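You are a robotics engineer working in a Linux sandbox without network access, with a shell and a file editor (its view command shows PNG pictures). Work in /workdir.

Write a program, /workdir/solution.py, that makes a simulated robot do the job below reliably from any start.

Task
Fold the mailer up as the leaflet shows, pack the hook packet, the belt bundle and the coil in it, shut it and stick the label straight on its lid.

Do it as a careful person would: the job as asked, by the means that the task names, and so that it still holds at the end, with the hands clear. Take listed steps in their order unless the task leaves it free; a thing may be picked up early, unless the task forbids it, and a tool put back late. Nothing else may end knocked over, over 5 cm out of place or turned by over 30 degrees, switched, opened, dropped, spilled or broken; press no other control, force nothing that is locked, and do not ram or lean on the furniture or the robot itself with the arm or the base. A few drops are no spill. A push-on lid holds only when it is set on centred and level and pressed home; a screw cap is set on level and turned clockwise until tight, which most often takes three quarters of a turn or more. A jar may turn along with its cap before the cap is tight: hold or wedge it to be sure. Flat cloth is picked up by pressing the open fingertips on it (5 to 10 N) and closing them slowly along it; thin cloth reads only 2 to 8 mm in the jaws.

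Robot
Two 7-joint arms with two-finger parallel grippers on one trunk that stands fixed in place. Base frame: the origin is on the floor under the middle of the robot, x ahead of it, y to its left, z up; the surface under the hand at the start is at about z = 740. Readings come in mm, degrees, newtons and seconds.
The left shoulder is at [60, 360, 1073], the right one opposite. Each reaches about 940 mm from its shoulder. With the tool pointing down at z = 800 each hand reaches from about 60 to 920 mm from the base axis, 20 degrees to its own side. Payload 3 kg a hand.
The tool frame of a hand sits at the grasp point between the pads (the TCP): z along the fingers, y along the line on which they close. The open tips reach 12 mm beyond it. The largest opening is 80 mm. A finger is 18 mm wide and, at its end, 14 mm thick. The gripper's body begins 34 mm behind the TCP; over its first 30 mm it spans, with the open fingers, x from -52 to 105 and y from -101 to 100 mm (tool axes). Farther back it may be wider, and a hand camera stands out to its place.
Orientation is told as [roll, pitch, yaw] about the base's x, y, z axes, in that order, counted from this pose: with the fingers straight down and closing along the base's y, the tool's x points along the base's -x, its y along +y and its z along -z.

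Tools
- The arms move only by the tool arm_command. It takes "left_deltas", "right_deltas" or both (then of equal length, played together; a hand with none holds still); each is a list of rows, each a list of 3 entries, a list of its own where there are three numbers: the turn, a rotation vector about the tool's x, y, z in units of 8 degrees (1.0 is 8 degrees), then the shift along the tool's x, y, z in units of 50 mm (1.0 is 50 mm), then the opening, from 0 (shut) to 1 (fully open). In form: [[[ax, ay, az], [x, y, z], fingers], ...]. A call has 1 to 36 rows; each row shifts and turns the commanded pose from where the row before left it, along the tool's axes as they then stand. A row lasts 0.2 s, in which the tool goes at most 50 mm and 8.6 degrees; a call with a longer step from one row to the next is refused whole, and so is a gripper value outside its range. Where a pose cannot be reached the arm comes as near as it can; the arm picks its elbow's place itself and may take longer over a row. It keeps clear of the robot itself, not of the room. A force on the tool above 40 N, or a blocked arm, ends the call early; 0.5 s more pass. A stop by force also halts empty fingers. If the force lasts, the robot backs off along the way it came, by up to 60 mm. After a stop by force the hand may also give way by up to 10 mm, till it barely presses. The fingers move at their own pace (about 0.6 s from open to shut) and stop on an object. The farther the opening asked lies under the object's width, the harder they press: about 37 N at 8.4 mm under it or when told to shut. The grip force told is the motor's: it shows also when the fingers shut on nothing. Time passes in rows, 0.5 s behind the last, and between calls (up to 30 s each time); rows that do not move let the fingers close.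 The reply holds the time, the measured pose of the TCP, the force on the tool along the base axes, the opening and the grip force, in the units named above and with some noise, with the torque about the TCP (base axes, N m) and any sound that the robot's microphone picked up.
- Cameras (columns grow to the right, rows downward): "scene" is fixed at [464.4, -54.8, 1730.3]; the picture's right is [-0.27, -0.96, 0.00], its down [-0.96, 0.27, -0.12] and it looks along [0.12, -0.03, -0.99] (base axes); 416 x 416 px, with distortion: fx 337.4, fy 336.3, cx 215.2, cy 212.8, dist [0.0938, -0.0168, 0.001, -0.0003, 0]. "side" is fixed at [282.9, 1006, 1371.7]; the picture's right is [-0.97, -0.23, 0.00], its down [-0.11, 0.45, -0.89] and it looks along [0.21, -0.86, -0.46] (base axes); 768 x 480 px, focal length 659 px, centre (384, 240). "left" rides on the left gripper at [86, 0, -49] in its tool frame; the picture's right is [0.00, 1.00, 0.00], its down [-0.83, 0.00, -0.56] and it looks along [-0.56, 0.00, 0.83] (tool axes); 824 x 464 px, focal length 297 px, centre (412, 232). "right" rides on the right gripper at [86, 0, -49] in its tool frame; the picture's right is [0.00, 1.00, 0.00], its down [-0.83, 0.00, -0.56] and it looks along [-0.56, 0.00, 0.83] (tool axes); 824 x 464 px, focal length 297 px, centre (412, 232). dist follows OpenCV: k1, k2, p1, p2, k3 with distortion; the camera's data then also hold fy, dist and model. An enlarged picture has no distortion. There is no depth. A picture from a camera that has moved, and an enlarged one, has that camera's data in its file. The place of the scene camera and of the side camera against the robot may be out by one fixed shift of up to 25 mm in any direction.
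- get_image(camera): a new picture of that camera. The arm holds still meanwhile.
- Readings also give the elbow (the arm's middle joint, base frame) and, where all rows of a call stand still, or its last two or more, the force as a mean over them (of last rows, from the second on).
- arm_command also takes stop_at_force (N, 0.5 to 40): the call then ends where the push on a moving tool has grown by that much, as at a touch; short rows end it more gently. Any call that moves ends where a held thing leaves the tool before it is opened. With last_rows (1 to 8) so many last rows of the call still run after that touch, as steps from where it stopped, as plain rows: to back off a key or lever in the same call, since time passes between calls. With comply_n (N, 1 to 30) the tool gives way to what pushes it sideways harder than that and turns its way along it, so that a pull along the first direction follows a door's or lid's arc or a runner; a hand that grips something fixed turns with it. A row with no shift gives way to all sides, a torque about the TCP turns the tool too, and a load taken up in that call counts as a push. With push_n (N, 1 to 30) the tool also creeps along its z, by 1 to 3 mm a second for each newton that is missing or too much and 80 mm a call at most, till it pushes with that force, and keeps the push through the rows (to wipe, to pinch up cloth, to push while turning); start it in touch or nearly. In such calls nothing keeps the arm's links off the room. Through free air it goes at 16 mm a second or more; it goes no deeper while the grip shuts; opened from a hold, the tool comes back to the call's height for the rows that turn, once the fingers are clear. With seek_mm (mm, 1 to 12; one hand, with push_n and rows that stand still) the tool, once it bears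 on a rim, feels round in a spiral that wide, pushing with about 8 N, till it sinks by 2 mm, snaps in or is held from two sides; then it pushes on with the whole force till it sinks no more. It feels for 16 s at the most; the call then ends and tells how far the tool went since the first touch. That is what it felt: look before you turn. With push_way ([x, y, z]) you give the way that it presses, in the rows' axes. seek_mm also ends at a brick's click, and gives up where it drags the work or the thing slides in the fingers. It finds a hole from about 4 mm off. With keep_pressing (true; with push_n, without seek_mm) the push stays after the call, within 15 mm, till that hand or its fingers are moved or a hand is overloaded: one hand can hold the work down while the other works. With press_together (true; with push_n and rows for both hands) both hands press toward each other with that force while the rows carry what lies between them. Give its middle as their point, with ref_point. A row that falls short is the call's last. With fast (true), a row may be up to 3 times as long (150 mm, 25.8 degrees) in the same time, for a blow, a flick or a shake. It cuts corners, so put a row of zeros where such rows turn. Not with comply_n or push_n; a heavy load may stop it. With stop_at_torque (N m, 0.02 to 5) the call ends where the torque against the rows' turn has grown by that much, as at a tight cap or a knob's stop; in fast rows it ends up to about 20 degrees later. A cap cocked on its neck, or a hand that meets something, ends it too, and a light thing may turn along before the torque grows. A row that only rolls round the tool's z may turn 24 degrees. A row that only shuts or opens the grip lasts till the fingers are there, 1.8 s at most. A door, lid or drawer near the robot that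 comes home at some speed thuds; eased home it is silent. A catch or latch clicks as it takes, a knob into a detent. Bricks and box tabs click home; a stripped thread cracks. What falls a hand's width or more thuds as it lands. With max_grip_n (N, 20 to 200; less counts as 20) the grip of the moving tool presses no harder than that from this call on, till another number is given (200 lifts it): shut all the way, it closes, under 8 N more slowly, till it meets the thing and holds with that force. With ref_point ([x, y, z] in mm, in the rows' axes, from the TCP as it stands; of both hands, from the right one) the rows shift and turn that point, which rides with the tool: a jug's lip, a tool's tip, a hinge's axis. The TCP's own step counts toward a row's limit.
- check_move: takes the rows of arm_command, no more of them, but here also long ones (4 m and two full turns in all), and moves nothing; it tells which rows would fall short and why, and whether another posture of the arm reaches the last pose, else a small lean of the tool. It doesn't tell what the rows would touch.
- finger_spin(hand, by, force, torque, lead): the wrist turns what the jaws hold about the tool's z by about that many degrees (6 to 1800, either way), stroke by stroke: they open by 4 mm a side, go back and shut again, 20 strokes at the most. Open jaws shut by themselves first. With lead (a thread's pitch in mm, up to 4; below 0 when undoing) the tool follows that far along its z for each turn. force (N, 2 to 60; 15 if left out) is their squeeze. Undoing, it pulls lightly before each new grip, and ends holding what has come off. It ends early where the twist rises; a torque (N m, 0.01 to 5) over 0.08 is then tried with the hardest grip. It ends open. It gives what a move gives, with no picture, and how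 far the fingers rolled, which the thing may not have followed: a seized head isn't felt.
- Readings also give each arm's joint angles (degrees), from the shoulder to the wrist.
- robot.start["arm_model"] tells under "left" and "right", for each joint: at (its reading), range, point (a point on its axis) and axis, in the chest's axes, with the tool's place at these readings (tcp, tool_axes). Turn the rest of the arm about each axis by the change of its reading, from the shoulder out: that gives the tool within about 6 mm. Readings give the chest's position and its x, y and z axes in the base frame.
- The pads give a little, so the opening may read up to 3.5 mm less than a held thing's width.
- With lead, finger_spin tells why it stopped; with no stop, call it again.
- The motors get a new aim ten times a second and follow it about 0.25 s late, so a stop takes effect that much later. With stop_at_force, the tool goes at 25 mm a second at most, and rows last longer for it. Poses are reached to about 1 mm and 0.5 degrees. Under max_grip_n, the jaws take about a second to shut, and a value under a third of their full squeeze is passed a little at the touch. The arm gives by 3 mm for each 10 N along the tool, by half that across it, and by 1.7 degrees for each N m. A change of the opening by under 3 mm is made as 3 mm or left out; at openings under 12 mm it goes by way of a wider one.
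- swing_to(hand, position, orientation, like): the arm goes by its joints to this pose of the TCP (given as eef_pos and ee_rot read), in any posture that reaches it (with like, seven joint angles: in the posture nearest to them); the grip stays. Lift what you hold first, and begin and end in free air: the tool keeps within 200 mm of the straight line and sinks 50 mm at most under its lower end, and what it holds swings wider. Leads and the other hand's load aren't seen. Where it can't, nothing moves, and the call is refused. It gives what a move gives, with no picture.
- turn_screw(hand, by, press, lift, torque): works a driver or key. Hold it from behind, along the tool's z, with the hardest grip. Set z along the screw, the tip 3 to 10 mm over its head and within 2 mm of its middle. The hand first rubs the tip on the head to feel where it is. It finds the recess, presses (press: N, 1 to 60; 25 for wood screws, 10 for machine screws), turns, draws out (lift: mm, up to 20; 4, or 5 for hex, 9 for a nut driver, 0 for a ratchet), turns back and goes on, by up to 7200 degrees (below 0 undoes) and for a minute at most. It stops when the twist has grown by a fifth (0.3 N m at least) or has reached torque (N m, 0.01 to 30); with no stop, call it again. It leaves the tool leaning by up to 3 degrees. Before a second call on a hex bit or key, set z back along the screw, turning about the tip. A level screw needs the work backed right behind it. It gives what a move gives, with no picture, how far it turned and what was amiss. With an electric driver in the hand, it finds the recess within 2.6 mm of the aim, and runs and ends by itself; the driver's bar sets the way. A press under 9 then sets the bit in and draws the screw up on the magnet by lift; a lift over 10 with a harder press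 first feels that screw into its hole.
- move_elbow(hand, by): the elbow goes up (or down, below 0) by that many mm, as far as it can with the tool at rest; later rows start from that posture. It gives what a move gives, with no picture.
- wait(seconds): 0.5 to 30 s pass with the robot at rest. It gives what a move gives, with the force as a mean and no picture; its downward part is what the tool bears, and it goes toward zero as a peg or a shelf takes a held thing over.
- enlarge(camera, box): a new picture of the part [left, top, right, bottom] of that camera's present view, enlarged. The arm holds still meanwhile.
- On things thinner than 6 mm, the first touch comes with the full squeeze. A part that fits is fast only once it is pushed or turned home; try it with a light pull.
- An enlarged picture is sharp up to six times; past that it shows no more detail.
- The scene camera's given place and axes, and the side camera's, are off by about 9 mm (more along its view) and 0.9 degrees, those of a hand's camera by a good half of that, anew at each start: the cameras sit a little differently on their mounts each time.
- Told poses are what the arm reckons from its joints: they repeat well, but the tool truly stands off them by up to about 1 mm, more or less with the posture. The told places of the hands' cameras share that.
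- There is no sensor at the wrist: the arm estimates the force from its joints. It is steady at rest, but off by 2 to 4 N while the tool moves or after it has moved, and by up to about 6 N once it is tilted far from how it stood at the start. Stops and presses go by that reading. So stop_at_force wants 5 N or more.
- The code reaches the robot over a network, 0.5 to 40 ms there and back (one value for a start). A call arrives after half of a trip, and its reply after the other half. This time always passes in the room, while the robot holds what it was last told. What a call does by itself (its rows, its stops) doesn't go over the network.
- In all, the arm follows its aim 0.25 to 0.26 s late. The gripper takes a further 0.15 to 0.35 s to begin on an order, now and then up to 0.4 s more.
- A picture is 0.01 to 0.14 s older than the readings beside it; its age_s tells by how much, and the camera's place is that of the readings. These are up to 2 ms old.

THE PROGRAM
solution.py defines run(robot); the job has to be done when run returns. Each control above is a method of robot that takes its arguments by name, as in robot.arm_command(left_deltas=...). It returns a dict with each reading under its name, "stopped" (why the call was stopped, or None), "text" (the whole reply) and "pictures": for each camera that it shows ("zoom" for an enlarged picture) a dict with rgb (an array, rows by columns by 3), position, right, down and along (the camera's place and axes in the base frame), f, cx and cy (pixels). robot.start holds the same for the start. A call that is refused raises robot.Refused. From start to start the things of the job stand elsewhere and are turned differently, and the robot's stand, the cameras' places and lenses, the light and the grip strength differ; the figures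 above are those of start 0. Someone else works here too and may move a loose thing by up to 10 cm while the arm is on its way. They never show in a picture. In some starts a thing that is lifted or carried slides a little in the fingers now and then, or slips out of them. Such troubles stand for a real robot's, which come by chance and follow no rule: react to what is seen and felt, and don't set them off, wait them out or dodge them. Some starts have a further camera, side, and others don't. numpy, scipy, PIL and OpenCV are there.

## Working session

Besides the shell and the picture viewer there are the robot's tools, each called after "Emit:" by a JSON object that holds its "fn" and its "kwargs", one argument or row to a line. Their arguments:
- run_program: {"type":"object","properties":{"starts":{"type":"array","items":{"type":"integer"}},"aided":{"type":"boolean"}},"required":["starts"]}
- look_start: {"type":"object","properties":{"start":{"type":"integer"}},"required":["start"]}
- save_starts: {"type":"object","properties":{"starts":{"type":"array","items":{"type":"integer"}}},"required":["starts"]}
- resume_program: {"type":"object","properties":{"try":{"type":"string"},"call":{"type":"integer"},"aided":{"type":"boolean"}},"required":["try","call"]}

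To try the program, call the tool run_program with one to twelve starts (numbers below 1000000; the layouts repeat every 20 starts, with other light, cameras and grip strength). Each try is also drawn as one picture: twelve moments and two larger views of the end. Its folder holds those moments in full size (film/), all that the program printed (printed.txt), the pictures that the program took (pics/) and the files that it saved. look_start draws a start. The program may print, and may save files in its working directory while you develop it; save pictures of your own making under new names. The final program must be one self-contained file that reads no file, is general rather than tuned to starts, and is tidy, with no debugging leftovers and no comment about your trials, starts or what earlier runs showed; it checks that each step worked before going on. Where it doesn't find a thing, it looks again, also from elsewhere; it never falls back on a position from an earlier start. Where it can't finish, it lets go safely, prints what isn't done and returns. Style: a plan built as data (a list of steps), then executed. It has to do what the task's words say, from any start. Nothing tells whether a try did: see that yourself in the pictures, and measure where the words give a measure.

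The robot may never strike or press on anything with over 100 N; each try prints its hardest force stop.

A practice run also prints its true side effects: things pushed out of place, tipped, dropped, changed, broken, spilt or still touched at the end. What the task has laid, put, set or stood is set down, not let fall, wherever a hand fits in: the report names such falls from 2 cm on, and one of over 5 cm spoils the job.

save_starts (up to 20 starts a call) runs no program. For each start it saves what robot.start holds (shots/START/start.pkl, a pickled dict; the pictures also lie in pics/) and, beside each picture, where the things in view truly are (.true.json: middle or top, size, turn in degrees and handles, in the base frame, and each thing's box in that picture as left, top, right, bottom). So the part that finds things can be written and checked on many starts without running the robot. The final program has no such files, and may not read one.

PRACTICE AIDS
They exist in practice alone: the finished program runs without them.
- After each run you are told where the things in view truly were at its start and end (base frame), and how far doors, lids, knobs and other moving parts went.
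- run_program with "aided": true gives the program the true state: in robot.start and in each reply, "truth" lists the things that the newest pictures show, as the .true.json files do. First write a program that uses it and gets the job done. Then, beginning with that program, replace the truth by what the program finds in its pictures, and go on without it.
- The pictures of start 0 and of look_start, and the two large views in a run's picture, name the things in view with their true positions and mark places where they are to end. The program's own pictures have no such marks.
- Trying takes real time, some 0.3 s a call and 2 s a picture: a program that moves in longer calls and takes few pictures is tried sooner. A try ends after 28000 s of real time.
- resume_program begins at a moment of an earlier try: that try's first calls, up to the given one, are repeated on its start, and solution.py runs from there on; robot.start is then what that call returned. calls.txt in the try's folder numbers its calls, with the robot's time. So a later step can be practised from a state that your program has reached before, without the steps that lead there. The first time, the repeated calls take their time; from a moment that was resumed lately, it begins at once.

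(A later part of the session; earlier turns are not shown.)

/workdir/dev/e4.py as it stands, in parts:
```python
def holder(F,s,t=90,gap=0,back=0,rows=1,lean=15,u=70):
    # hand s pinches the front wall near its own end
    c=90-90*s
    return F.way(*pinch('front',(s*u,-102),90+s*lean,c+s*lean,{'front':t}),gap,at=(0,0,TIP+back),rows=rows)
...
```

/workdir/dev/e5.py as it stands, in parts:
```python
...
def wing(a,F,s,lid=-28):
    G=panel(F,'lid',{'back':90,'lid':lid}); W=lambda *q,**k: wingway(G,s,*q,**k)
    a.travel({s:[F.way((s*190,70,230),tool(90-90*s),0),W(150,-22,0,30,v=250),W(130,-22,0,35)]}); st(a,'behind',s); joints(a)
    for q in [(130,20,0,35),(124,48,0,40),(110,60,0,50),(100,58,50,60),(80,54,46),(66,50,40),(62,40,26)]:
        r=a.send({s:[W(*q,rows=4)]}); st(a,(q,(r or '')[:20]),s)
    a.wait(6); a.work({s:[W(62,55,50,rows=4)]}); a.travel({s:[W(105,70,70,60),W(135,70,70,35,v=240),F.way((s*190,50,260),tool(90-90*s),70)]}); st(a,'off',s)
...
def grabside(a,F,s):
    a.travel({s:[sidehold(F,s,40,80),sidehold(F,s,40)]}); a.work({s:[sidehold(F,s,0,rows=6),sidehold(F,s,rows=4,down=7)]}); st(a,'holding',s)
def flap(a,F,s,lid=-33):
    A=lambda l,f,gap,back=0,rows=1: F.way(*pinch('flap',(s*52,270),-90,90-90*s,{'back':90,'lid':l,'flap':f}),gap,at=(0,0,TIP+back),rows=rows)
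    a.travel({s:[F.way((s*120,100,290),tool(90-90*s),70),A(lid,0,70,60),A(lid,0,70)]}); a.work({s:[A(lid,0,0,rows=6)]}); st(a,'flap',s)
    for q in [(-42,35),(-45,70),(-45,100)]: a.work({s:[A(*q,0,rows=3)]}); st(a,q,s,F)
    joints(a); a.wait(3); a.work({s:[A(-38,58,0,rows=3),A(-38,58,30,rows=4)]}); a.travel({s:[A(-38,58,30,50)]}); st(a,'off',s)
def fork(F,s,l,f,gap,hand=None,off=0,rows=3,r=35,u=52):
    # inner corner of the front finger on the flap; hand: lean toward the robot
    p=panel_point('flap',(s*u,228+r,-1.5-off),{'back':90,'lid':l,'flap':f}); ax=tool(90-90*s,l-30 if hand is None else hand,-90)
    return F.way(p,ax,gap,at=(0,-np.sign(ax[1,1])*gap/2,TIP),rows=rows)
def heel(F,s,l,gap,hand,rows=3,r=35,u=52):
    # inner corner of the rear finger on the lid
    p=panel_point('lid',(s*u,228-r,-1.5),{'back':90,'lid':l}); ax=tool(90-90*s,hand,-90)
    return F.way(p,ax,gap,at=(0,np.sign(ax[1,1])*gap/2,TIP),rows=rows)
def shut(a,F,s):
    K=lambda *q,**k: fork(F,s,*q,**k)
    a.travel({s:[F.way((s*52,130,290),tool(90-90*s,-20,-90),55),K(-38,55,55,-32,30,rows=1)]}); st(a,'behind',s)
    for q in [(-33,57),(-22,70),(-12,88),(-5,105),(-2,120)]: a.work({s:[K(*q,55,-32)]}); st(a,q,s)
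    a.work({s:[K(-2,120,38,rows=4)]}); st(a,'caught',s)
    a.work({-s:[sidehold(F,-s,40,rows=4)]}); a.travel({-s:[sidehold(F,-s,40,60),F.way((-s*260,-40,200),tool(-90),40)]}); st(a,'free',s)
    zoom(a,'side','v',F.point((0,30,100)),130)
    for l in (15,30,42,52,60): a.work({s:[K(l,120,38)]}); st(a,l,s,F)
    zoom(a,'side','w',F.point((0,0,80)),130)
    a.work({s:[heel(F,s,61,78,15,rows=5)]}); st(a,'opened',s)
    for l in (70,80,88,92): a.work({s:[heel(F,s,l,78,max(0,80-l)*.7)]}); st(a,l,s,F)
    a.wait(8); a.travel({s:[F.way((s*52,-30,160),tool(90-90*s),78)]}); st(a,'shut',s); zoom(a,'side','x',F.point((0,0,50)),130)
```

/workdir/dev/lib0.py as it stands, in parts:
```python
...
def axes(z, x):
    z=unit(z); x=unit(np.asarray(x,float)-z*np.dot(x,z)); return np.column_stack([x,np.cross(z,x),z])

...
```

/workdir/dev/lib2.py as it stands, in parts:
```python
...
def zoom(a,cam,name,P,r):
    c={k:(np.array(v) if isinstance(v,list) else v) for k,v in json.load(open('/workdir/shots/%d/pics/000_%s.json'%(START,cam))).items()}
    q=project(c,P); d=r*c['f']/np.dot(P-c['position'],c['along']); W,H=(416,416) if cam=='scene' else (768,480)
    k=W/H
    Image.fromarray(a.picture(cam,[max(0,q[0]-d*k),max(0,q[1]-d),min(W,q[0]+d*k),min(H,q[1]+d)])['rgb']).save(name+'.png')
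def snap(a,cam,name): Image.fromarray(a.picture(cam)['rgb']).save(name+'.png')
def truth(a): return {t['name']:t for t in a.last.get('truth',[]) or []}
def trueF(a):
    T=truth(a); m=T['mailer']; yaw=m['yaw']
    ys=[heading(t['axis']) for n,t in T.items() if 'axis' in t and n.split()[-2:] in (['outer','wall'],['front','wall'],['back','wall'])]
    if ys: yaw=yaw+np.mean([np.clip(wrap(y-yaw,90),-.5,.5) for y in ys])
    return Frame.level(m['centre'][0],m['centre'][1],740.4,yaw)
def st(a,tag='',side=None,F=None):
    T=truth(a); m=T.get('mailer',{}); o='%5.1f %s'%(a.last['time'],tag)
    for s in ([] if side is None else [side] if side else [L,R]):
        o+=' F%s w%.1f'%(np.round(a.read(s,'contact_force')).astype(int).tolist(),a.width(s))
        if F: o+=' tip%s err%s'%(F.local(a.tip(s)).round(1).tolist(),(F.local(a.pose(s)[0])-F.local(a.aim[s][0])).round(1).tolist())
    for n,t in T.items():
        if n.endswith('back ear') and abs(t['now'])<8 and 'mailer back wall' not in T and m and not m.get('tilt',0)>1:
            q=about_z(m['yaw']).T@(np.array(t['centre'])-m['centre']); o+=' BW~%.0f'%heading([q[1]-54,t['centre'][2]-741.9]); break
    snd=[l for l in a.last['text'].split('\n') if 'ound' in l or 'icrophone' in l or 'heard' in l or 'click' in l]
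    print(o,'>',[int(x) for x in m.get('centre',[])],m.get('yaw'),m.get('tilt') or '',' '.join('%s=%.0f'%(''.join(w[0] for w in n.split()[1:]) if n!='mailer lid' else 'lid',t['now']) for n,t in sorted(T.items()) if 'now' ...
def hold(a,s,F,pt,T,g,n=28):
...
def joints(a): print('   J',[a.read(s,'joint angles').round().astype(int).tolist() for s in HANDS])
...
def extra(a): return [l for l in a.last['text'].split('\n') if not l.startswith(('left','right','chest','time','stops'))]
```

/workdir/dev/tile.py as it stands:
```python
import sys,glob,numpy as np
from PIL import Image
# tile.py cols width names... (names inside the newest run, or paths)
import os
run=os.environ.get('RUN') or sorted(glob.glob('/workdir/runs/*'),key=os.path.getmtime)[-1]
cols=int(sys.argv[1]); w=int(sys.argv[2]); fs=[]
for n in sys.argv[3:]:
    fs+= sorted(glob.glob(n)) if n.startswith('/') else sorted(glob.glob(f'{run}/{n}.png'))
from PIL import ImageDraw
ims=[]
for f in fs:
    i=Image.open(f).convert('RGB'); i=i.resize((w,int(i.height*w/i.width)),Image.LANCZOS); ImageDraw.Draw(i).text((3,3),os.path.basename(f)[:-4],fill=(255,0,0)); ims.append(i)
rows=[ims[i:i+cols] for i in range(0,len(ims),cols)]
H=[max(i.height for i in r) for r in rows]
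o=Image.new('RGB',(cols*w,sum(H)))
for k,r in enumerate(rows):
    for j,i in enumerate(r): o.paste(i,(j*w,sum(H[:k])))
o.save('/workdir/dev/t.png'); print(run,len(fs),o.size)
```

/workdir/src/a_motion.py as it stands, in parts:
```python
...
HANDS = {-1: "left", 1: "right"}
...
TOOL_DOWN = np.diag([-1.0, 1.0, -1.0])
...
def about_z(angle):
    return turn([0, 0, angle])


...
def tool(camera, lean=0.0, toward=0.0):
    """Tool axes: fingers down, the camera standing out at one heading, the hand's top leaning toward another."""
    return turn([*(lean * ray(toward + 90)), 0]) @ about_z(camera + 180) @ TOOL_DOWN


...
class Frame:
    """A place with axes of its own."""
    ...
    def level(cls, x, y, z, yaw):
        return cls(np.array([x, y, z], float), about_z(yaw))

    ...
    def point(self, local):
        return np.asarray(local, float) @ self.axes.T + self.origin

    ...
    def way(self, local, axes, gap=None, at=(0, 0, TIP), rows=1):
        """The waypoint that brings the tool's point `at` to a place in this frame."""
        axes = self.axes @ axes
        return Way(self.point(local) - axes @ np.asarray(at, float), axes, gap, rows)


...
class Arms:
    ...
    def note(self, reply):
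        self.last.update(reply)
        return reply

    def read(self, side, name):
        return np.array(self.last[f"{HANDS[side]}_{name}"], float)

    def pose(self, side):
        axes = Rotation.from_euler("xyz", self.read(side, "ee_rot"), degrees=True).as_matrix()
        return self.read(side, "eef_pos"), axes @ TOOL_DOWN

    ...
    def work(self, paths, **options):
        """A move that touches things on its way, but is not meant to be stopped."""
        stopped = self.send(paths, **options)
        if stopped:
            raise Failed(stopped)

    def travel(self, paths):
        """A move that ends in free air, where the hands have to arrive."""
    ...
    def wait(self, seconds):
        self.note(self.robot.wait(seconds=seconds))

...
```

Emit:
{"fn": "resume_program", "kwargs": {
  "try": "runs/063_start0",
  "call": 203,
  "aided": true
}}

```text
start 0: the program ran to its end; ended at 550 s after 48 calls; force stops 0; side effects: none; picture: runs/064_start0/film.png
truly, at the start (base frame, mm): mailer middle [458.0, -29.0, 741.0], turned -102.0 degrees; hook packet middle [670.0, 162.0, 748.0], turned -180.0 degrees; mailer inside top [462.0, -30.0, 743.0], turned -102.0 degrees; belt bundle middle [433.0, 276.0, 748.0], turned 98.0 degrees; coil middle [629.0, 254.0, 748.0], turned -105.0 degrees; label middle [618.0, -351.0, 815.0], turned -90.0 degrees; mailer left inner wall middle [501.0, 179.0, 741.0], turned to 0.0 degrees (shut 90.0, open 0.0); mailer right back ear middle [518.0, -168.0, 741.0], turned to 0.0 degrees (shut 90.0, open 0.0); mailer right wall top middle [422.0, -202.0, 741.0], turned to 0.0 degrees (shut 90.0, open 0.0); mailer right outer wall middle [430.0, -164.0, 741.0], turned to -0.0 degrees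 (shut 90.0, open 0.0); mailer left wall top middle [494.0, 143.0, 741.0], turned to 0.0 degrees (shut 90.0, open 0.0); mailer right inner wall middle [414.0, -238.0, 741.0], turned to 0.0 degrees (shut 90.0, open 0.0); mailer right lid wing middle [605.0, -180.0, 741.0], turned to 0.0 degrees (shut 90.0, open 0.0); mailer left outer wall middle [486.0, 106.0, 741.0], turned to -0.0 degrees (shut 90.0, open 0.0); mailer right front ear middle [347.0, -133.0, 741.0], turned to -0.0 degrees (shut 90.0, open 0.0); mailer left front ear middle [398.0, 110.0, 741.0], turned to -0.0 degrees (shut 90.0, open 0.0)
truly, at the end (base frame, mm): mailer middle [474.0, 3.0, 741.0], turned -90.0 degrees; hook packet middle [486.0, 4.0, 751.0], turned 0.0 degrees; belt bundle middle [484.0, -50.0, 751.0], turned 101.0 degrees; label middle [618.0, -351.0, 815.0], turned -90.0 degrees; mailer tuck flap middle [446.0, 3.0, 895.0], turned to -74.5 degrees (shut 90.0, open 0.0); mailer lid middle [482.0, 3.0, 838.0], turned to 57.4 degrees (shut 90.0, open 0.0); mailer right lid wing middle [469.0, -89.0, 816.0], turned to 88.5 degrees (shut 90.0, open 0.0); mailer right wall top middle [474.0, -97.0, 811.0], turned to 89.0 degrees (shut 90.0, open 0.0); mailer right inner wall middle [474.0, -93.0, 777.0], turned to 90.4 degrees (shut 90.0, open 0.0); mailer right front ear middle [443.0, -97.0, 775.0], turned to 89.5 degrees (shut 90.0, open 0.0); mailer front wall middle [420.0, 3.0, 776.0], turned to 89.5 degrees (shut 90.0, open 0.0); mailer right outer wall middle [474.0, -100.0, 776.0], turned to 89.6 degrees (shut 90.0, open 0.0); mailer right back ear middle [503.0, -97.0, 774.0], turned to 89.5 degrees (shut 90.0, open 0.0); mailer back wall middle [527.0, 3.0, 776.0], turned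 to 91.1 degrees (shut 90.0, open 0.0); mailer left lid wing middle [469.0, 96.0, 816.0], turned to 88.5 degrees (shut 90.0, open 0.0); mailer left wall top middle [474.0, 103.0, 810.0], turned to 93.6 degrees (shut 90.0, open 0.0)
truly, parts that move: mailer left inner wall turns from 90 (shut) to 0 (open) degrees: 0 at the start, 0 to 90.8 on the way, 85.7 at the end; mailer right back ear turns from 90 (shut) to 0 (open) degrees: 0 at the start, 0 to 89.5 on the way, 89.5 at the end; mailer right wall top turns from 90 (shut) to 0 (open) degrees: 0 at the start, 0 to 89.7 on the way, 89 at the end; mailer right outer wall turns from 90 (shut) to 0 (open) degrees: -0 at the start, -0 to 89.6 on the way, 89.6 at the end; mailer left wall top turns from 90 (shut) to 0 (open) degrees: 0 at the start, 0 to 94.8 on the way, 93.6 at the end; mailer right inner wall turns from 90 (shut) to 0 (open) degrees: 0 at the start, 0 to 90.4 on the way, 90.4 at the end; mailer right lid wing turns from 90 (shut) to 0 (open) degrees: 0 at the start, 0 to 148.9 on the way, 88.5 at the end; mailer left outer wall turns from 90 (shut) to 0 (open) degrees: -0 at the start, -0 to 90.4 on the way, 89.6 at the end
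90 lbe=90 lfe=90 liw=86 llw=83 low=90 lwt=95 lid=6 tf=-79
517.1 (-22, 70) F[1, 0, 0] w55.0 > [474, 4, 742] -89.0  fw=90 lbe=90 lfe=90 liw=86 llw=83 low=90 lwt=95 lid=-6 rlw=86 tf=-66
518.3 (-12, 88) F[2, 0, 0] w55.0 > [474, 4, 741] -89.0  fw=90 lbe=90 lfe=90 liw=86 llw=83 low=90 lwt=95 lid=-3 rlw=86 tf=-72
519.4 (-5, 105) F[1, 2, 1] w55.0 > [473, 4, 742] -89.0  fw=90 lbe=90 lfe=90 liw=86 llw=83 low=90 lwt=95 lid=4 rlw=86 tf=-91
520.5 (-2, 120) F[1, 0, 0] w55.0 > [473, 4, 741] -90.0  fw=90 lbe=90 lfe=90 liw=86 llw=83 low=90 lwt=95 lid=5 rlw=86 tf=-102
521.9 caught F[5, 2, -5] w45.3 > [471, 3, 743] -91.0 1 fw=90 lbe=90 lfe=90 liw=86 llw=83 low=90 lwt=95 lid=6 rlw=86 tf=-102
526.4 free F[1, 1, -1] w45.3 > [439, 3, 743] -90.0 1 bw=91 llw=82 lid=-10 rbe=90 rfe=90 riw=90 rlw=86 row=90 rwt=89 tf=-86
528.5 15 F[0, -2, 18] w45.3 tip[51.7, 22.0, 152.9] err[-0.2, 2.7, 9.6] > [431, 4, 742] -90.0  bw=91 llw=82 rbe=90 rfe=90 riw=90 rlw=86 row=90 rwt=89 tf=-79
529.8 30 F[-1, 2, 8] w45.3 tip[50.9, 1.9, 135.8] err[-1.0, 0.3, 3.9] > [435, 4, 762] -90.0 23 bw=90 fw=90 lid=56 rbe=90 rfe=90 riw=90 rlw=88 row=90 rwt=89 tf=-96
531.1 42 F[-1, 1, 5] w45.1 tip[51.4, -10.8, 122.7] err[-0.5, -0.8, 3.1] > [441, 3, 763] -90.0 23 bw=90 fw=90 lid=71 rbe=90 rfe=90 riw=90 rlw=89 row=90 rwt=89 tf=-99
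532.2 52 F[-1, 3, 4] w44.9 tip[51.0, -17.8, 108.8] err[-0.9, -0.4, 1.0] > [473, 3, 741] -90.0  bw=91 fw=90 lid=63 rbe=90 rfe=90 riw=90 rlw=89 row=90 rwt=89 tf=-104
533.4 60 F[0, 3, 2] w44.9 tip[51.9, -21.9, 99.0] err[-0.1, 0.1, 1.5] > [474, 3, 741] -90.0  bw=91 fw=90 lid=71 rbe=90 rfe=90 riw=90 rlw=89 row=90 rwt=89 tf=-104
535.3 opened F[0, 2, 2] w77.7 > [474, 3, 741] -90.0  bw=91 fw=90 lid=75 rbe=90 rfe=90 riw=90 rlw=89 row=90 rwt=89 tf=-104
536.4 70 F[-2, 2, 3] w77.7 tip[52.0, -50.4, 92.3] err[0.1, -0.5, 1.2] > [474, 3, 741] -90.0  bw=91 fw=90 lid=79 rbe=90 rfe=90 riw=90 rlw=89 row=90 rwt=89 tf=-110
537.6 80 F[-1, 0, 2] w77.7 tip[52.0, -54.0, 85.5] err[0.0, -0.3, 1.4] > [474, 3, 741] -90.0  bw=91 fw=90 lid=84 rbe=90 rfe=90 riw=90 rlw=89 row=90 rwt=89 tf=-118
538.7 88 F[0, 2, 2] w77.7 tip[52.1, -54.6, 76.3] err[0.1, 0.3, 1.9] > [474, 3, 741] -90.0  bw=91 fw=90 lid=89 rbe=90 rfe=90 riw=90 rlw=89 row=90 rwt=89 tf=-123
539.8 92 F[-1, 0, 4] w77.7 tip[51.9, -54.2, 72.2] err[-0.1, 0.8, 2.6] > [474, 3, 741] -90.0  bw=91 fw=90 lid=92 rbe=90 rfe=90 riw=90 rlw=89 row=90 rwt=89 tf=-125
549.9 shut F[-1, 0, 0] w77.7 > [474, 3, 741] -90.0  bw=91 fw=90 lid=57 rbe=90 rfe=90 riw=90 rlw=88 row=90 rwt=89 tf=-74
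```

```bash
cd /workdir; cut -c1-170 runs/064_start0/printed.txt | sed 's/[lr][bfio][ew]=[89][0-9] //g; s/[lr]wt=[0-9]* //g' | head -19; python3 dev/tile.py 3 520 v w x
```

```text
465.6 behind F[-1, 2, 0] w0.0 > [475, 4, 741] -89.0  fw=90 llw=84 rwt=90
   J [[-79, -44, 116, 152, -38, -22, 93], [3, 37, 10, 102, 38, 70, -90]]
466.9 ((130, 20, 0, 35), '') F[1, 2, -2] w0.0 > [474, 4, 742] -89.0  fw=90 llw=84 rlw=8 rwt=90
468.2 ((124, 48, 0, 40), '') F[0, -1, -3] w0.0 > [473, 3, 745] -90.0 2 fw=90 llw=84 rlw=19 rwt=90
469.6 ((110, 60, 0, 50), '') F[0, -2, -3] w0.0 > [474, 3, 747] -90.0 3 fw=90 llw=84 rlw=35 rwt=90
471.0 ((100, 58, 50, 60), '') F[-2, -1, 1] w50.1 > [475, 4, 744] -89.0 1 fw=90 llw=84 rlw=70 rwt=90
472.3 ((80, 54, 46), '') F[-2, 0, -2] w46.0 > [477, 5, 744] -88.0 2 fw=90 llw=84 lid=-19 rlw=113 rwt=90
473.8 ((66, 50, 40), '') F[-4, 2, -3] w40.2 > [477, 5, 742] -88.0  fw=90 lid=-22 rlw=135 rwt=90
475.1 ((62, 40, 26), '') F[-4, 2, 0] w26.5 > [477, 5, 741] -88.0  fw=90 lid=-23 rlw=149 rwt=90
487.7 off F[-1, 1, 0] w70.4 > [475, 4, 741] -89.0  bw=89 fw=90 llw=84 lid=-18 rlw=86
496.7 flap F[2, -2, 3] w0.0 > [474, 4, 741] -89.0  bw=91 fw=90 llw=84 lid=-12 tf=-58
498.4 (-42, 35) F[2, 0, 3] w0.0 tip[51.7, 129.4, 189.4] err[-0.3, -0.1, -0.8] > [474, 4, 741] -89.0  fw=90 llw=84 lid=-7 rlw=86 tf=-69
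500.4 (-45, 70) F[3, 1, 3] w0.0 tip[51.3, 109.3, 182.0] err[-0.7, -1.3, -0.9] > [473, 4, 741] -89.0  fw=90 llw=84 rlw=86 tf=-91
502.1 (-45, 100) F[1, -2, 11] w0.0 tip[51.4, 92.5, 170.6] err[-0.5, -1.3, 1.8] > [473, 4, 741] -90.0  fw=90 llw=84 lid=5 rlw=86 tf=-114
   J [[-79, -45, 116, 152, -38, -23, 93], [54, 16, -20, 129, -115, 26, 54]]
511.7 off F[-1, 2, -1] w29.9 > [474, 4, 741] -89.0  bw=91 fw=90 llw=84 lid=-6 tf=-65
514.9 behind F[1, 0, 0] w55.0 > [475, 4, 742] -89.0  bw=91 fw=90 llw=84 lid=-6 tf=-65
516.0 (-33, 57) F[3, 0, 0] w54.7 > [472, 4, 741] -90.0  bw=91 fw=90 llw=83 lid=6 tf=-79
517.1 (-22, 70) F[1, 0, 0] w55.0 > [474, 4, 742] -89.0  fw=90 llw=83 lid=-6 rlw=86 tf=-66
/workdir/runs/064_start0 3 (1560, 325)
```

View /workdir/dev/t.png

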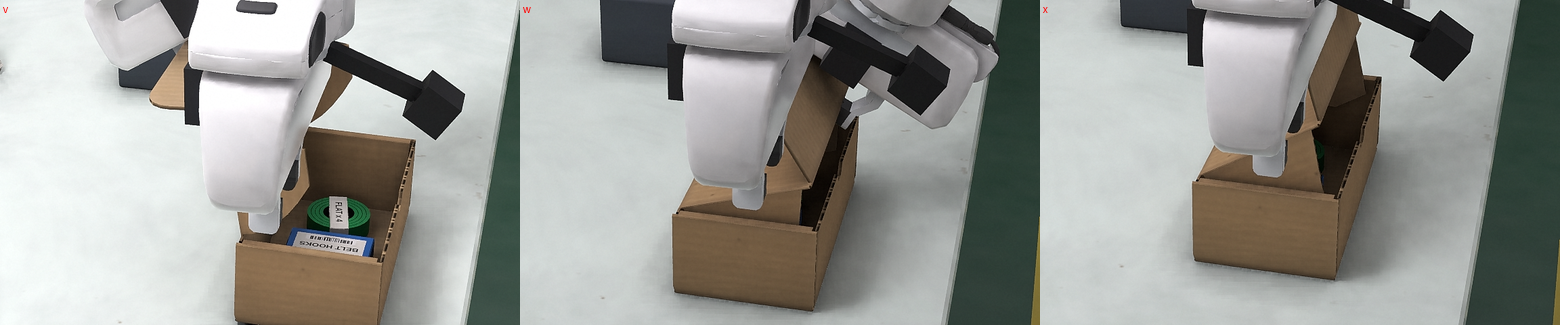

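```bash
cd /workdir; grep " 487" runs/064_start0/calls.txt
python3 - <<'E'
s=open('dev/lib2.py').read()
s=s.replace("if 'now' in t and abs(t['now'])>1.5)","if 'now' in t and abs(t['now'])>1.5 and not (QUIET and abs(t['now']-90)<6 and 'lid' not in n and 'flap' not in n))").replace("START=0","START=0; QUIET=True")
open('dev/lib2.py','w').write(s)
s=open('dev/e5.py').read()
s=s.replace("F.way((-s*260,-40,200),tool(-90),40)]}); st(a,'free',s)","F.way((-s*260,-140,200),tool(-90),40)]}); st(a,'free',s)")
open('dev/e5.py','w').write(s)
E
dev/mk.sh src/a_motion.py src/b_model.py dev/lib2.py dev/e3.py dev/e4.py dev/e5.py <<'E'
def exp(a):
    F=Frame.level(474.3,4.5,740.4,-89.4); a.gap[L]=0; a.aim[L]=(a.aim[L][0]-[0,0,5],a.aim[L][1])
    flap(a,F,R,-19); shut(a,F,R)
E
```

```text
214 487.7 s arm_command
```

Emit:
{"fn": "resume_program", "kwargs": {
  "try": "runs/064_start0",
  "call": 214,
  "aided": true
}}

```text
start 0: the program ran to its end; ended at 536 s after 29 calls; force stops 1, the hardest at 48 N; side effects: sample box lid is still touched; sample box flap is still touched; picture: runs/065_start0/film.png
truly, at the start (base frame, mm): mailer middle [458.0, -29.0, 741.0], turned -102.0 degrees; hook packet middle [670.0, 162.0, 748.0], turned -180.0 degrees; mailer inside top [462.0, -30.0, 743.0], turned -102.0 degrees; belt bundle middle [433.0, 276.0, 748.0], turned 98.0 degrees; coil middle [629.0, 254.0, 748.0], turned -105.0 degrees; label middle [618.0, -351.0, 815.0], turned -90.0 degrees; mailer left inner wall middle [501.0, 179.0, 741.0], turned to 0.0 degrees (shut 90.0, open 0.0); mailer right back ear middle [518.0, -168.0, 741.0], turned to 0.0 degrees (shut 90.0, open 0.0); mailer right wall top middle [422.0, -202.0, 741.0],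 turned to 0.0 degrees (shut 90.0, open 0.0); mailer right outer wall middle [430.0, -164.0, 741.0], turned to -0.0 degrees (shut 90.0, open 0.0); mailer left wall top middle [494.0, 143.0, 741.0], turned to 0.0 degrees (shut 90.0, open 0.0); mailer right inner wall middle [414.0, -238.0, 741.0], turned to 0.0 degrees (shut 90.0, open 0.0); mailer right lid wing middle [605.0, -180.0, 741.0], turned to 0.0 degrees (shut 90.0, open 0.0); mailer left outer wall middle [486.0, 106.0, 741.0], turned to -0.0 degrees (shut 90.0, open 0.0); mailer right front ear middle [347.0, -133.0, 741.0], turned to -0.0 degrees (shut 90.0, open 0.0); mailer left front ear middle [398.0, 110.0, 741.0], turned to -0.0 degrees (shut 90.0, open 0.0)
truly, at the end (base frame, mm): mailer middle [443.0, 8.0, 744.0], turned -90.0 degrees; hook packet middle [444.0, 8.0, 753.0], turned 1.0 degrees; mailer inside top [447.0, 8.0, 745.0], turned -90.0 degrees; belt bundle middle [445.0, -47.0, 754.0], turned 101.0 degrees; coil middle [444.0, 67.0, 754.0], turned -15.0 degrees; label middle [618.0, -351.0, 815.0], turned -90.0 degrees; mailer right lid wing middle [451.0, -85.0, 842.0], turned to 87.6 degrees (shut 90.0, open 0.0); mailer tuck flap middle [417.0, 8.0, 886.0], turned to 84.9 degrees (shut 90.0, open 0.0); mailer lid middle [472.0, 8.0, 855.0], turned to 33.4 degrees (shut 90.0, open 0.0); mailer right wall top middle [447.0, -92.0, 813.0], turned to 89.0 degrees (shut 90.0, open 0.0); mailer right inner wall middle [446.0, -89.0, 779.0], turned to 90.4 degrees (shut 90.0, open 0.0); mailer right front ear middle [415.0, -93.0, 779.0], turned to 89.5 degrees (shut 90.0, open 0.0); mailer right outer wall middle [446.0, -96.0, 779.0], turned to 89.6 degrees (shut 90.0, open 0.0);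 mailer front wall middle [391.0, 7.0, 781.0], turned to 89.4 degrees (shut 90.0, open 0.0); mailer right back ear middle [475.0, -92.0, 775.0], turned to 89.5 degrees (shut 90.0, open 0.0); mailer back wall middle [498.0, 8.0, 776.0], turned to 90.6 degrees (shut 90.0, open 0.0)
truly, parts that move: mailer left inner wall turns from 90 (shut) to 0 (open) degrees: 0 at the start, 0 to 90.8 on the way, 85.8 at the end; mailer right back ear turns from 90 (shut) to 0 (open) degrees: 0 at the start, 0 to 89.5 on the way, 89.5 at the end; mailer right wall top turns from 90 (shut) to 0 (open) degrees: 0 at the start, 0 to 89.7 on the way, 89 at the end; mailer right outer wall turns from 90 (shut) to 0 (open) degrees: -0 at the start, -0 to 89.6 on the way, 89.6 at the end; mailer left wall top turns from 90 (shut) to 0 (open) degrees: 0 at the start, 0 to 94.8 on the way, 93.6 at the end; mailer right inner wall turns from 90 (shut) to 0 (open) degrees: 0 at the start, 0 to 90.4 on the way, 90.4 at the end; mailer right lid wing turns from 90 (shut) to 0 (open) degrees: 0 at the start, 0 to 148.9 on the way, 87.6 at the end; mailer left outer wall turns from 90 (shut) to 0 (open) degrees: -0 at the start, -0 to 90.4 on the way, 89.6 at the end
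493.2 flap F[0, 2, -1] w2.5 > [475, 4, 742] -89.0  llw=84 lid=-17 rlw=86
494.5 (-42, 35) F[-1, 1, 5] w2.8 tip[51.6, 129.9, 193.4] err[-0.3, 0.6, 3.2] > [475, 4, 741] -89.0  llw=84 lid=-37 rlw=86 tf=30
496.4 (-45, 70) F[1, 2, 5] w2.5 tip[51.3, 110.8, 185.5] err[-0.6, 0.3, 2.7] > [475, 4, 741] -89.0  llw=84 lid=-41 rlw=86 tf=68
498.2 (-45, 100) F[-2, 3, 4] w2.5 tip[51.8, 94.3, 169.8] err[-0.1, 0.5, 1.1] > [475, 4, 742] -89.0  llw=84 lid=-40 rlw=86 tf=98
   J [[-79, -45, 116, 152, -38, -23, 93], [53, 16, -19, 129, -116, 26, 54]]
506.0 off F[0, 2, 0] w29.7 > [475, 4, 742] -89.0  llw=84 lid=-17 rlw=86 tf=43
509.1 behind F[0, 0, 0] w54.5 > [475, 4, 742] -89.0  llw=84 lid=-17 rlw=86 tf=43
510.2 (-33, 57) F[-1, 2, 0] w54.5 > [474, 4, 742] -89.0  llw=83 lid=-17 rlw=86 tf=43
511.4 (-22, 70) F[1, 0, -1] w54.5 > [474, 4, 742] -89.0  llw=83 lid=-11 rlw=86 tf=48
512.5 (-12, 88) F[2, 1, 1] w54.7 > [474, 4, 742] -89.0  llw=83 lid=-3 rlw=86 tf=66
513.6 (-5, 105) F[1, -1, 5] w55.0 > [475, 4, 742] -89.0  llw=83 lid=3 rlw=86 tf=91
514.8 (-2, 120) F[0, -1, 8] w55.2 > [475, 5, 741] -89.0  llw=83 lid=6 rlw=86 tf=114
516.1 caught F[-1, 2, 4] w38.9 > [475, 5, 741] -89.0  llw=83 lid=6 rlw=86 tf=116
524.0 free F[-1, 2, 4] w38.9 > [475, 5, 741] -89.0  llw=83 lid=6 rlw=86 tf=116
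526.0 15 F[-3, 3, 5] w38.9 tip[51.3, 20.3, 145.5] err[-0.7, 1.0, 2.2] > [476, 5, 742] -89.0  llw=83 lid=22 rlw=86 tf=116
527.9 30 F[0, 1, 5] w38.4 tip[50.8, 2.9, 134.6] err[-1.1, 1.3, 2.7] > [473, 6, 741] -89.0  llw=84 lid=26 rlw=86 tf=118
529.2 42 F[5, 1, 14] w39.3 tip[50.0, -7.1, 126.9] err[-1.9, 2.7, 7.2] > [464, 6, 741] -90.0  llw=85 lid=26 rlw=86 tf=127
530.4 52 F[5, 2, 13] w39.1 tip[49.9, -15.1, 114.2] err[-2.0, 2.3, 6.4] > [452, 7, 741] -90.0  llw=85 lid=26 rlw=86 tf=140
531.5 60 F[-5, -1, 15] w39.6 tip[49.9, -22.7, 103.8] err[-2.0, -0.8, 6.2] > [452, 6, 743] -90.0 1 llw=88 lid=41 rlw=88 tf=138
533.5 opened F[3, 2, 5] w78.9 > [452, 7, 741] -89.0  llw=88 lid=41 rlw=88 tf=94
534.6 70 F[9, -2, 24] w80.0 tip[49.4, -44.2, 104.1] err[-2.5, 5.1, 12.9] > [451, 8, 741] -89.0  llw=88 lid=39 rlw=88 tf=91
FAILED stopped in row 3 (right hand): the force on the tool passed its limit at 48 N (the readings are from after the stop); the commanded pose is now the measured one
```

```bash
cd /workdir; ls runs/065_start0/film | tail -4; python3 dev/tile.py 2 700 v w
```

```text
08_509s.png
09_509s.png
10_536s.png
11_536s.png
/workdir/runs/065_start0 2 (1400, 437)
```

View /workdir/dev/t.png

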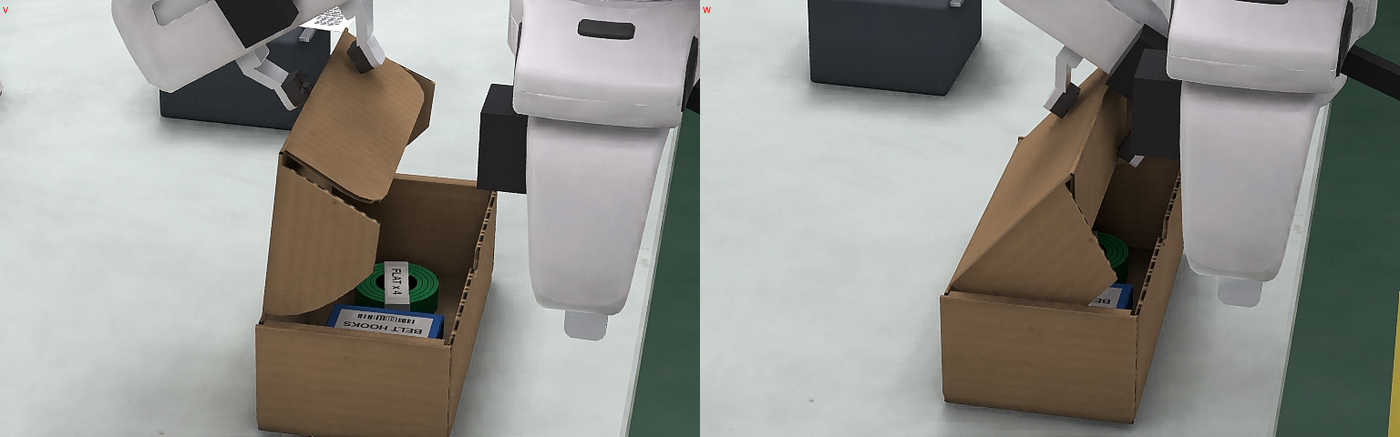

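```bash
cd /workdir; grep " 416" runs/062_start0/calls.txt
python3 - <<'E'
s=open('dev/e5.py').read()
s=s.replace("(66,50,40),(62,40,26)]:","(66,50,40),(62,34,17)]:")
s=s.replace("for l in (15,30,42,52,60)","for l in (15,30,42,49,54)").replace("heel(F,s,61,78,15,rows=5)","heel(F,s,60,78,15,rows=5)")
s+='''
HOME={-1:[6.8,-12.1,4.7,139.7,1.3,52.3,10.7],1:[10.2,-14.9,9.3,139.6,2.8,55.1,18.0]}
def home(a,s,w):
    rot=Rotation.from_matrix(w.axes@TOOL_DOWN).as_euler('xyz',degrees=True)
    a.note(a.robot.swing_to(hand=HANDS[s],position=w.point.tolist(),orientation=rot.tolist(),like=HOME[s])); a.aim[s]=a.pose(s); print('%.1f'%a.last['time'],extra(a)); joints(a)
'''
open('dev/e5.py','w').write(s)
E
dev/mk.sh src/a_motion.py src/b_model.py dev/lib2.py dev/e3.py dev/e4.py dev/e5.py <<'E'
def exp(a):
    F=Frame.level(474,5,740.4,-89.4); a.gap[R]=0; a.aim[R]=(a.aim[R][0]-[0,0,5],a.aim[R][1])
    wing(a,F,L,-32); joints(a); home(a,L,F.way((-240,-30,230),tool(-90)))
    a.work({R:[holder(F,R,gap=30,rows=4)]}); a.travel({R:[holder(F,R,gap=30,back=90),F.way((260,-30,200),tool(0),0)]}); st(a,'free'); F=trueF(a)
    a.travel({L:[F.way((-200,-80,200),tool(-90),40)]}); grabside(a,F,L); wing(a,F,R,-22); flap(a,F,R,-19); shut(a,F,R)
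E
```

```text
184 416.5 s arm_command
```

Emit:
{"fn": "resume_program", "kwargs": {
  "try": "runs/062_start0",
  "call": 184,
  "aided": true
}}

```text
start 0: the program ran to its end; ended at 532 s after 59 calls; force stops 1, the hardest at 52 N; side effects: sample box lid is still touched; picture: runs/066_start0/film.png
truly, at the start (base frame, mm): mailer middle [458.0, -29.0, 741.0], turned -102.0 degrees; hook packet middle [670.0, 162.0, 748.0], turned -180.0 degrees; mailer inside top [462.0, -30.0, 743.0], turned -102.0 degrees; belt bundle middle [433.0, 276.0, 748.0], turned 98.0 degrees; coil middle [629.0, 254.0, 748.0], turned -105.0 degrees; label middle [618.0, -351.0, 815.0], turned -90.0 degrees; mailer left inner wall middle [501.0, 179.0, 741.0], turned to 0.0 degrees (shut 90.0, open 0.0); mailer right back ear middle [518.0, -168.0, 741.0], turned to 0.0 degrees (shut 90.0, open 0.0); mailer right wall top middle [422.0, -202.0, 741.0], turned to 0.0 degrees (shut 90.0, open 0.0); mailer right outer wall middle [430.0, -164.0, 741.0], turned to -0.0 degrees (shut 90.0, open 0.0); mailer left wall top middle [494.0, 143.0, 741.0], turned to 0.0 degrees (shut 90.0, open 0.0); mailer right inner wall middle [414.0, -238.0, 741.0], turned to 0.0 degrees (shut 90.0, open 0.0); mailer right lid wing middle [605.0, -180.0, 741.0], turned to 0.0 degrees (shut 90.0, open 0.0); mailer left outer wall middle [486.0, 106.0, 741.0], turned to -0.0 degrees (shut 90.0, open 0.0); mailer right front ear middle [347.0, -133.0, 741.0], turned to -0.0 degrees (shut 90.0, open 0.0); mailer left front ear middle [398.0, 110.0, 741.0], turned to -0.0 degrees (shut 90.0, open 0.0)
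truly, at the end (base frame, mm): mailer middle [454.0, 7.0, 741.0], turned -91.0 degrees; hook packet middle [453.0, 7.0, 751.0], turned 0.0 degrees; mailer inside top [458.0, 7.0, 743.0], turned -91.0 degrees; belt bundle middle [453.0, -47.0, 751.0], turned 100.0 degrees; coil middle [455.0, 64.0, 751.0], turned -17.0 degrees; label middle [618.0, -351.0, 815.0], turned -90.0 degrees; mailer right lid wing middle [454.0, -84.0, 839.0], turned to 93.2 degrees (shut 90.0, open 0.0); mailer tuck flap middle [417.0, 8.0, 890.0], turned to 67.6 degrees (shut 90.0, open 0.0); mailer lid middle [477.0, 6.0, 854.0], turned to 33.6 degrees (shut 90.0, open 0.0); mailer right wall top middle [452.0, -93.0, 811.0], turned to 88.9 degrees (shut 90.0, open 0.0); mailer right inner wall middle [452.0, -90.0, 777.0], turned to 90.5 degrees (shut 90.0, open 0.0); mailer right front ear middle [422.0, -93.0, 775.0], turned to 89.5 degrees (shut 90.0, open 0.0); mailer right outer wall middle [452.0, -97.0, 776.0], turned to 89.6 degrees (shut 90.0, open 0.0); mailer front wall middle [400.0, 8.0, 776.0], turned to 89.8 degrees (shut 90.0, open 0.0); mailer right back ear middle [481.0, -94.0, 774.0], turned to 89.5 degrees (shut 90.0, open 0.0); mailer back wall middle [507.0, 6.0, 776.0], turned to 91.1 degrees (shut 90.0, open 0.0)
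truly, parts that move: mailer left inner wall turns from 90 (shut) to 0 (open) degrees: 0 at the start, 0 to 91.1 on the way, 85.6 at the end; mailer right back ear turns from 90 (shut) to 0 (open) degrees: 0 at the start, 0 to 89.5 on the way, 89.5 at the end; mailer right wall top turns from 90 (shut) to 0 (open) degrees: 0 at the start, 0 to 89.9 on the way, 88.9 at the end; mailer right outer wall turns from 90 (shut) to 0 (open) degrees: -0 at the start, -0 to 89.6 on the way, 89.6 at the end; mailer left wall top turns from 90 (shut) to 0 (open) degrees: 0 at the start, 0 to 94.8 on the way, 93.7 at the end; mailer right inner wall turns from 90 (shut) to 0 (open) degrees: 0 at the start, 0 to 90.5 on the way, 90.5 at the end; mailer right lid wing turns from 90 (shut) to 0 (open) degrees: 0 at the start, -0.9 to 158.2 on the way, 93.2 at the end; mailer left outer wall turns from 90 (shut) to 0 (open) degrees: -0 at the start, -0 to 90.4 on the way, 89.6 at the end
((66, 50, 40), '') F[-4, 0, 0] w39.8 > [476, 3, 742] -89.0  llw=93 lid=-18 rlw=132
473.5 ((62, 34, 17), '') F[-3, 1, -2] w17.0 > [476, 3, 742] -89.0  llw=93 lid=-16 rlw=158
485.5 off F[2, 0, 0] w70.2 > [476, 3, 741] -89.0  llw=93 lid=-14 rlw=94
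493.2 flap F[0, 2, 0] w2.5 > [476, 3, 742] -89.0  llw=93 lid=-18 rlw=94
494.6 (-42, 35) F[0, 3, 6] w2.8 tip[51.5, 129.3, 193.2] err[-0.5, 0.0, 3.0] > [476, 3, 741] -89.0  llw=93 lid=-37 rlw=94 tf=30
496.5 (-45, 70) F[1, 3, 5] w2.5 tip[51.1, 110.2, 185.2] err[-0.9, -0.3, 2.4] > [476, 3, 741] -89.0  llw=93 lid=-41 rlw=93 tf=68
498.2 (-45, 100) F[-2, 4, 4] w2.5 tip[51.3, 93.3, 169.7] err[-0.6, -0.5, 0.9] > [476, 3, 741] -89.0  llw=93 lid=-40 rlw=93 tf=98
   J [[-82, -41, 122, 154, -23, -21, 77], [53, 16, -19, 129, -116, 26, 54]]
505.8 off F[0, 3, -1] w29.7 > [476, 3, 742] -89.0  llw=93 lid=-15 rlw=93 tf=43
508.9 behind F[1, 0, 0] w54.5 > [476, 3, 742] -89.0  llw=93 lid=-15 rlw=93 tf=44
510.2 (-33, 57) F[0, 0, 0] w54.5 > [476, 3, 741] -89.0  llw=93 lid=-15 rlw=93 tf=44
511.4 (-22, 70) F[2, 0, -2] w54.5 > [476, 3, 741] -89.0  llw=93 lid=-10 rlw=93 tf=46
512.5 (-12, 88) F[1, 0, 1] w54.7 > [476, 3, 741] -89.0  llw=93 lid=-2 rlw=93 tf=64
513.6 (-5, 105) F[0, -1, 5] w55.2 > [476, 3, 741] -89.0  llw=93 lid=4 rlw=93 tf=90
514.8 (-2, 120) F[0, -1, 9] w55.4 > [476, 3, 741] -89.0  llw=93 lid=6 rlw=93 tf=116
516.1 caught F[-1, -2, 3] w38.9 > [476, 3, 741] -89.0  llw=93 lid=4 rlw=93 tf=119
520.8 free F[-2, 3, 4] w38.9 > [476, 4, 742] -89.0  llw=93 lid=4 rlw=93 tf=117
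522.7 15 F[-1, 0, 2] w38.6 tip[51.3, 19.1, 144.2] err[-0.7, -0.2, 0.9] > [476, 4, 741] -89.0  llw=93 lid=19 rlw=93 tf=117
524.7 30 F[-1, 2, 3] w38.2 tip[51.3, 0.8, 132.6] err[-0.6, -0.8, 0.7] > [476, 4, 741] -89.0  llw=93 lid=28 rlw=93 tf=118
526.1 42 F[1, 1, 2] w38.9 tip[51.5, -10.3, 120.3] err[-0.5, -0.3, 0.6] > [476, 4, 741] -89.0  llw=93 lid=39 rlw=93 tf=118
527.2 49 F[-2, 0, 4] w38.6 tip[51.3, -16.1, 112.9] err[-0.7, -0.6, 1.5] > [476, 4, 741] -89.0  llw=93 lid=45 rlw=93 tf=118
528.3 54 F[-3, 2, 6] w38.9 tip[51.7, -19.7, 106.3] err[-0.2, -0.9, 1.0] > [477, 4, 741] -89.0  llw=93 lid=51 rlw=93 tf=117
530.3 opened F[4, 3, 11] w80.0 > [468, 6, 741] -89.0  llw=93 lid=45 rlw=93 tf=78
531.5 70 F[7, -1, 32] w80.3 tip[47.8, -43.1, 109.5] err[-4.0, 5.8, 18.2] > [463, 7, 741] -90.0  llw=93 lid=41 rlw=93 tf=77
FAILED stopped in row 3 (right hand): the force on the tool passed its limit at 52 N (the readings are from after the stop); the commanded pose is now the measured one
```

```bash
cd /workdir; grep " 528" runs/066_start0/calls.txt; cut -c1-200 runs/066_start0/printed.txt | head -16
dev/mk.sh src/a_motion.py src/b_model.py dev/lib2.py dev/e3.py dev/e4.py dev/e5.py <<'E'
def exp(a):
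    F=Frame.level(476,4,740.4,-89.4); s=R; a.gap[R]=38; K=lambda *q,**k: fork(F,s,*q,**k)
    for l in (60,66): a.work({s:[K(l,120,38)]}); st(a,l,s,F)
    a.work({s:[heel(F,s,66,48,24,rows=4)]}); st(a,'opened',s)
    a.work({s:[heel(F,s,69,78,8,rows=4)]}); st(a,'opened',s)
    for l in (78,86,92,95): a.work({s:[heel(F,s,l,78,0)]}); st(a,l,s,F)
    a.wait(10); a.travel({s:[F.way((s*52,-55,160),tool(90-90*s),78)]}); st(a,'shut',s); a.wait(10); st(a,'later'); zoom(a,'side','x',F.point((0,0,50)),130)
    T=Frame.level(618,-351,815,-90)
    a.travel({R:[T.way((0,-60,120),tool(90),80)]}); snap(a,'right','l1'); zoom(a,'side','l2',T.point((0,0,-20)),90); print(truth(a)['label'],truth(a)['label feeder'])
    a.travel({R:[T.way((-150,-20,120),tool(90),80),T.way((-130,-30,10),tool(180,60,180)@about_z(180),80)]}); snap(a,'right','l3')
E
```

```text
239 528.3 s arm_command
240 528.3 s enlarge
422.4 behind F[0, -1, 1] w0.0 > [473, 5, 741] -89.0  llw=3 lid=-32
   J [[13, 35, -3, 104, 44, 72, -95], [26, 19, 15, 145, 45, 9, -94]]
423.8 ((130, 20, 0, 35), '') F[2, 0, 0] w0.0 > [473, 5, 742] -89.0  llw=10
425.1 ((124, 48, 0, 40), '') F[1, 1, 0] w0.0 > [473, 5, 743] -89.0 1 llw=20
426.4 ((110, 60, 0, 50), '') F[2, 4, 0] w0.0 > [475, 4, 744] -90.0 2 llw=35
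427.8 ((100, 58, 50, 60), '') F[0, 4, 5] w49.9 > [477, 3, 742] -91.0  llw=59
429.1 ((80, 54, 46), '') F[2, 10, 4] w46.0 > [482, 0, 742] -94.0 1 llw=96
430.4 ((66, 50, 40), '') F[-1, 3, 3] w40.2 > [482, -1, 741] -94.0  llw=130 lid=-15
432.4 ((62, 34, 17), '') F[0, 2, 0] w16.6 > [478, 1, 742] -91.0  llw=162 lid=-19
444.6 off F[0, 0, -1] w70.4 > [476, 4, 742] -90.0  llw=93 lid=-16
   J [[21, -6, -1, 135, 0, 51, -69], [26, 19, 16, 145, 45, 9, -94]]
447.2 []
   J [[2, -19, 16, 153, 7, 46, 12], [26, 19, 16, 145, 45, 9, -94]]
453.1 free > [476, 4, 741] -90.0  llw=93
460.4 holding F[-2, 3, 25] w9.2 > [476, 5, 741] -90.0  llw=93 lid=-16
464.2 behind F[-2, 2, 0] w0.0 > [476, 5, 741] -90.0  llw=93
```

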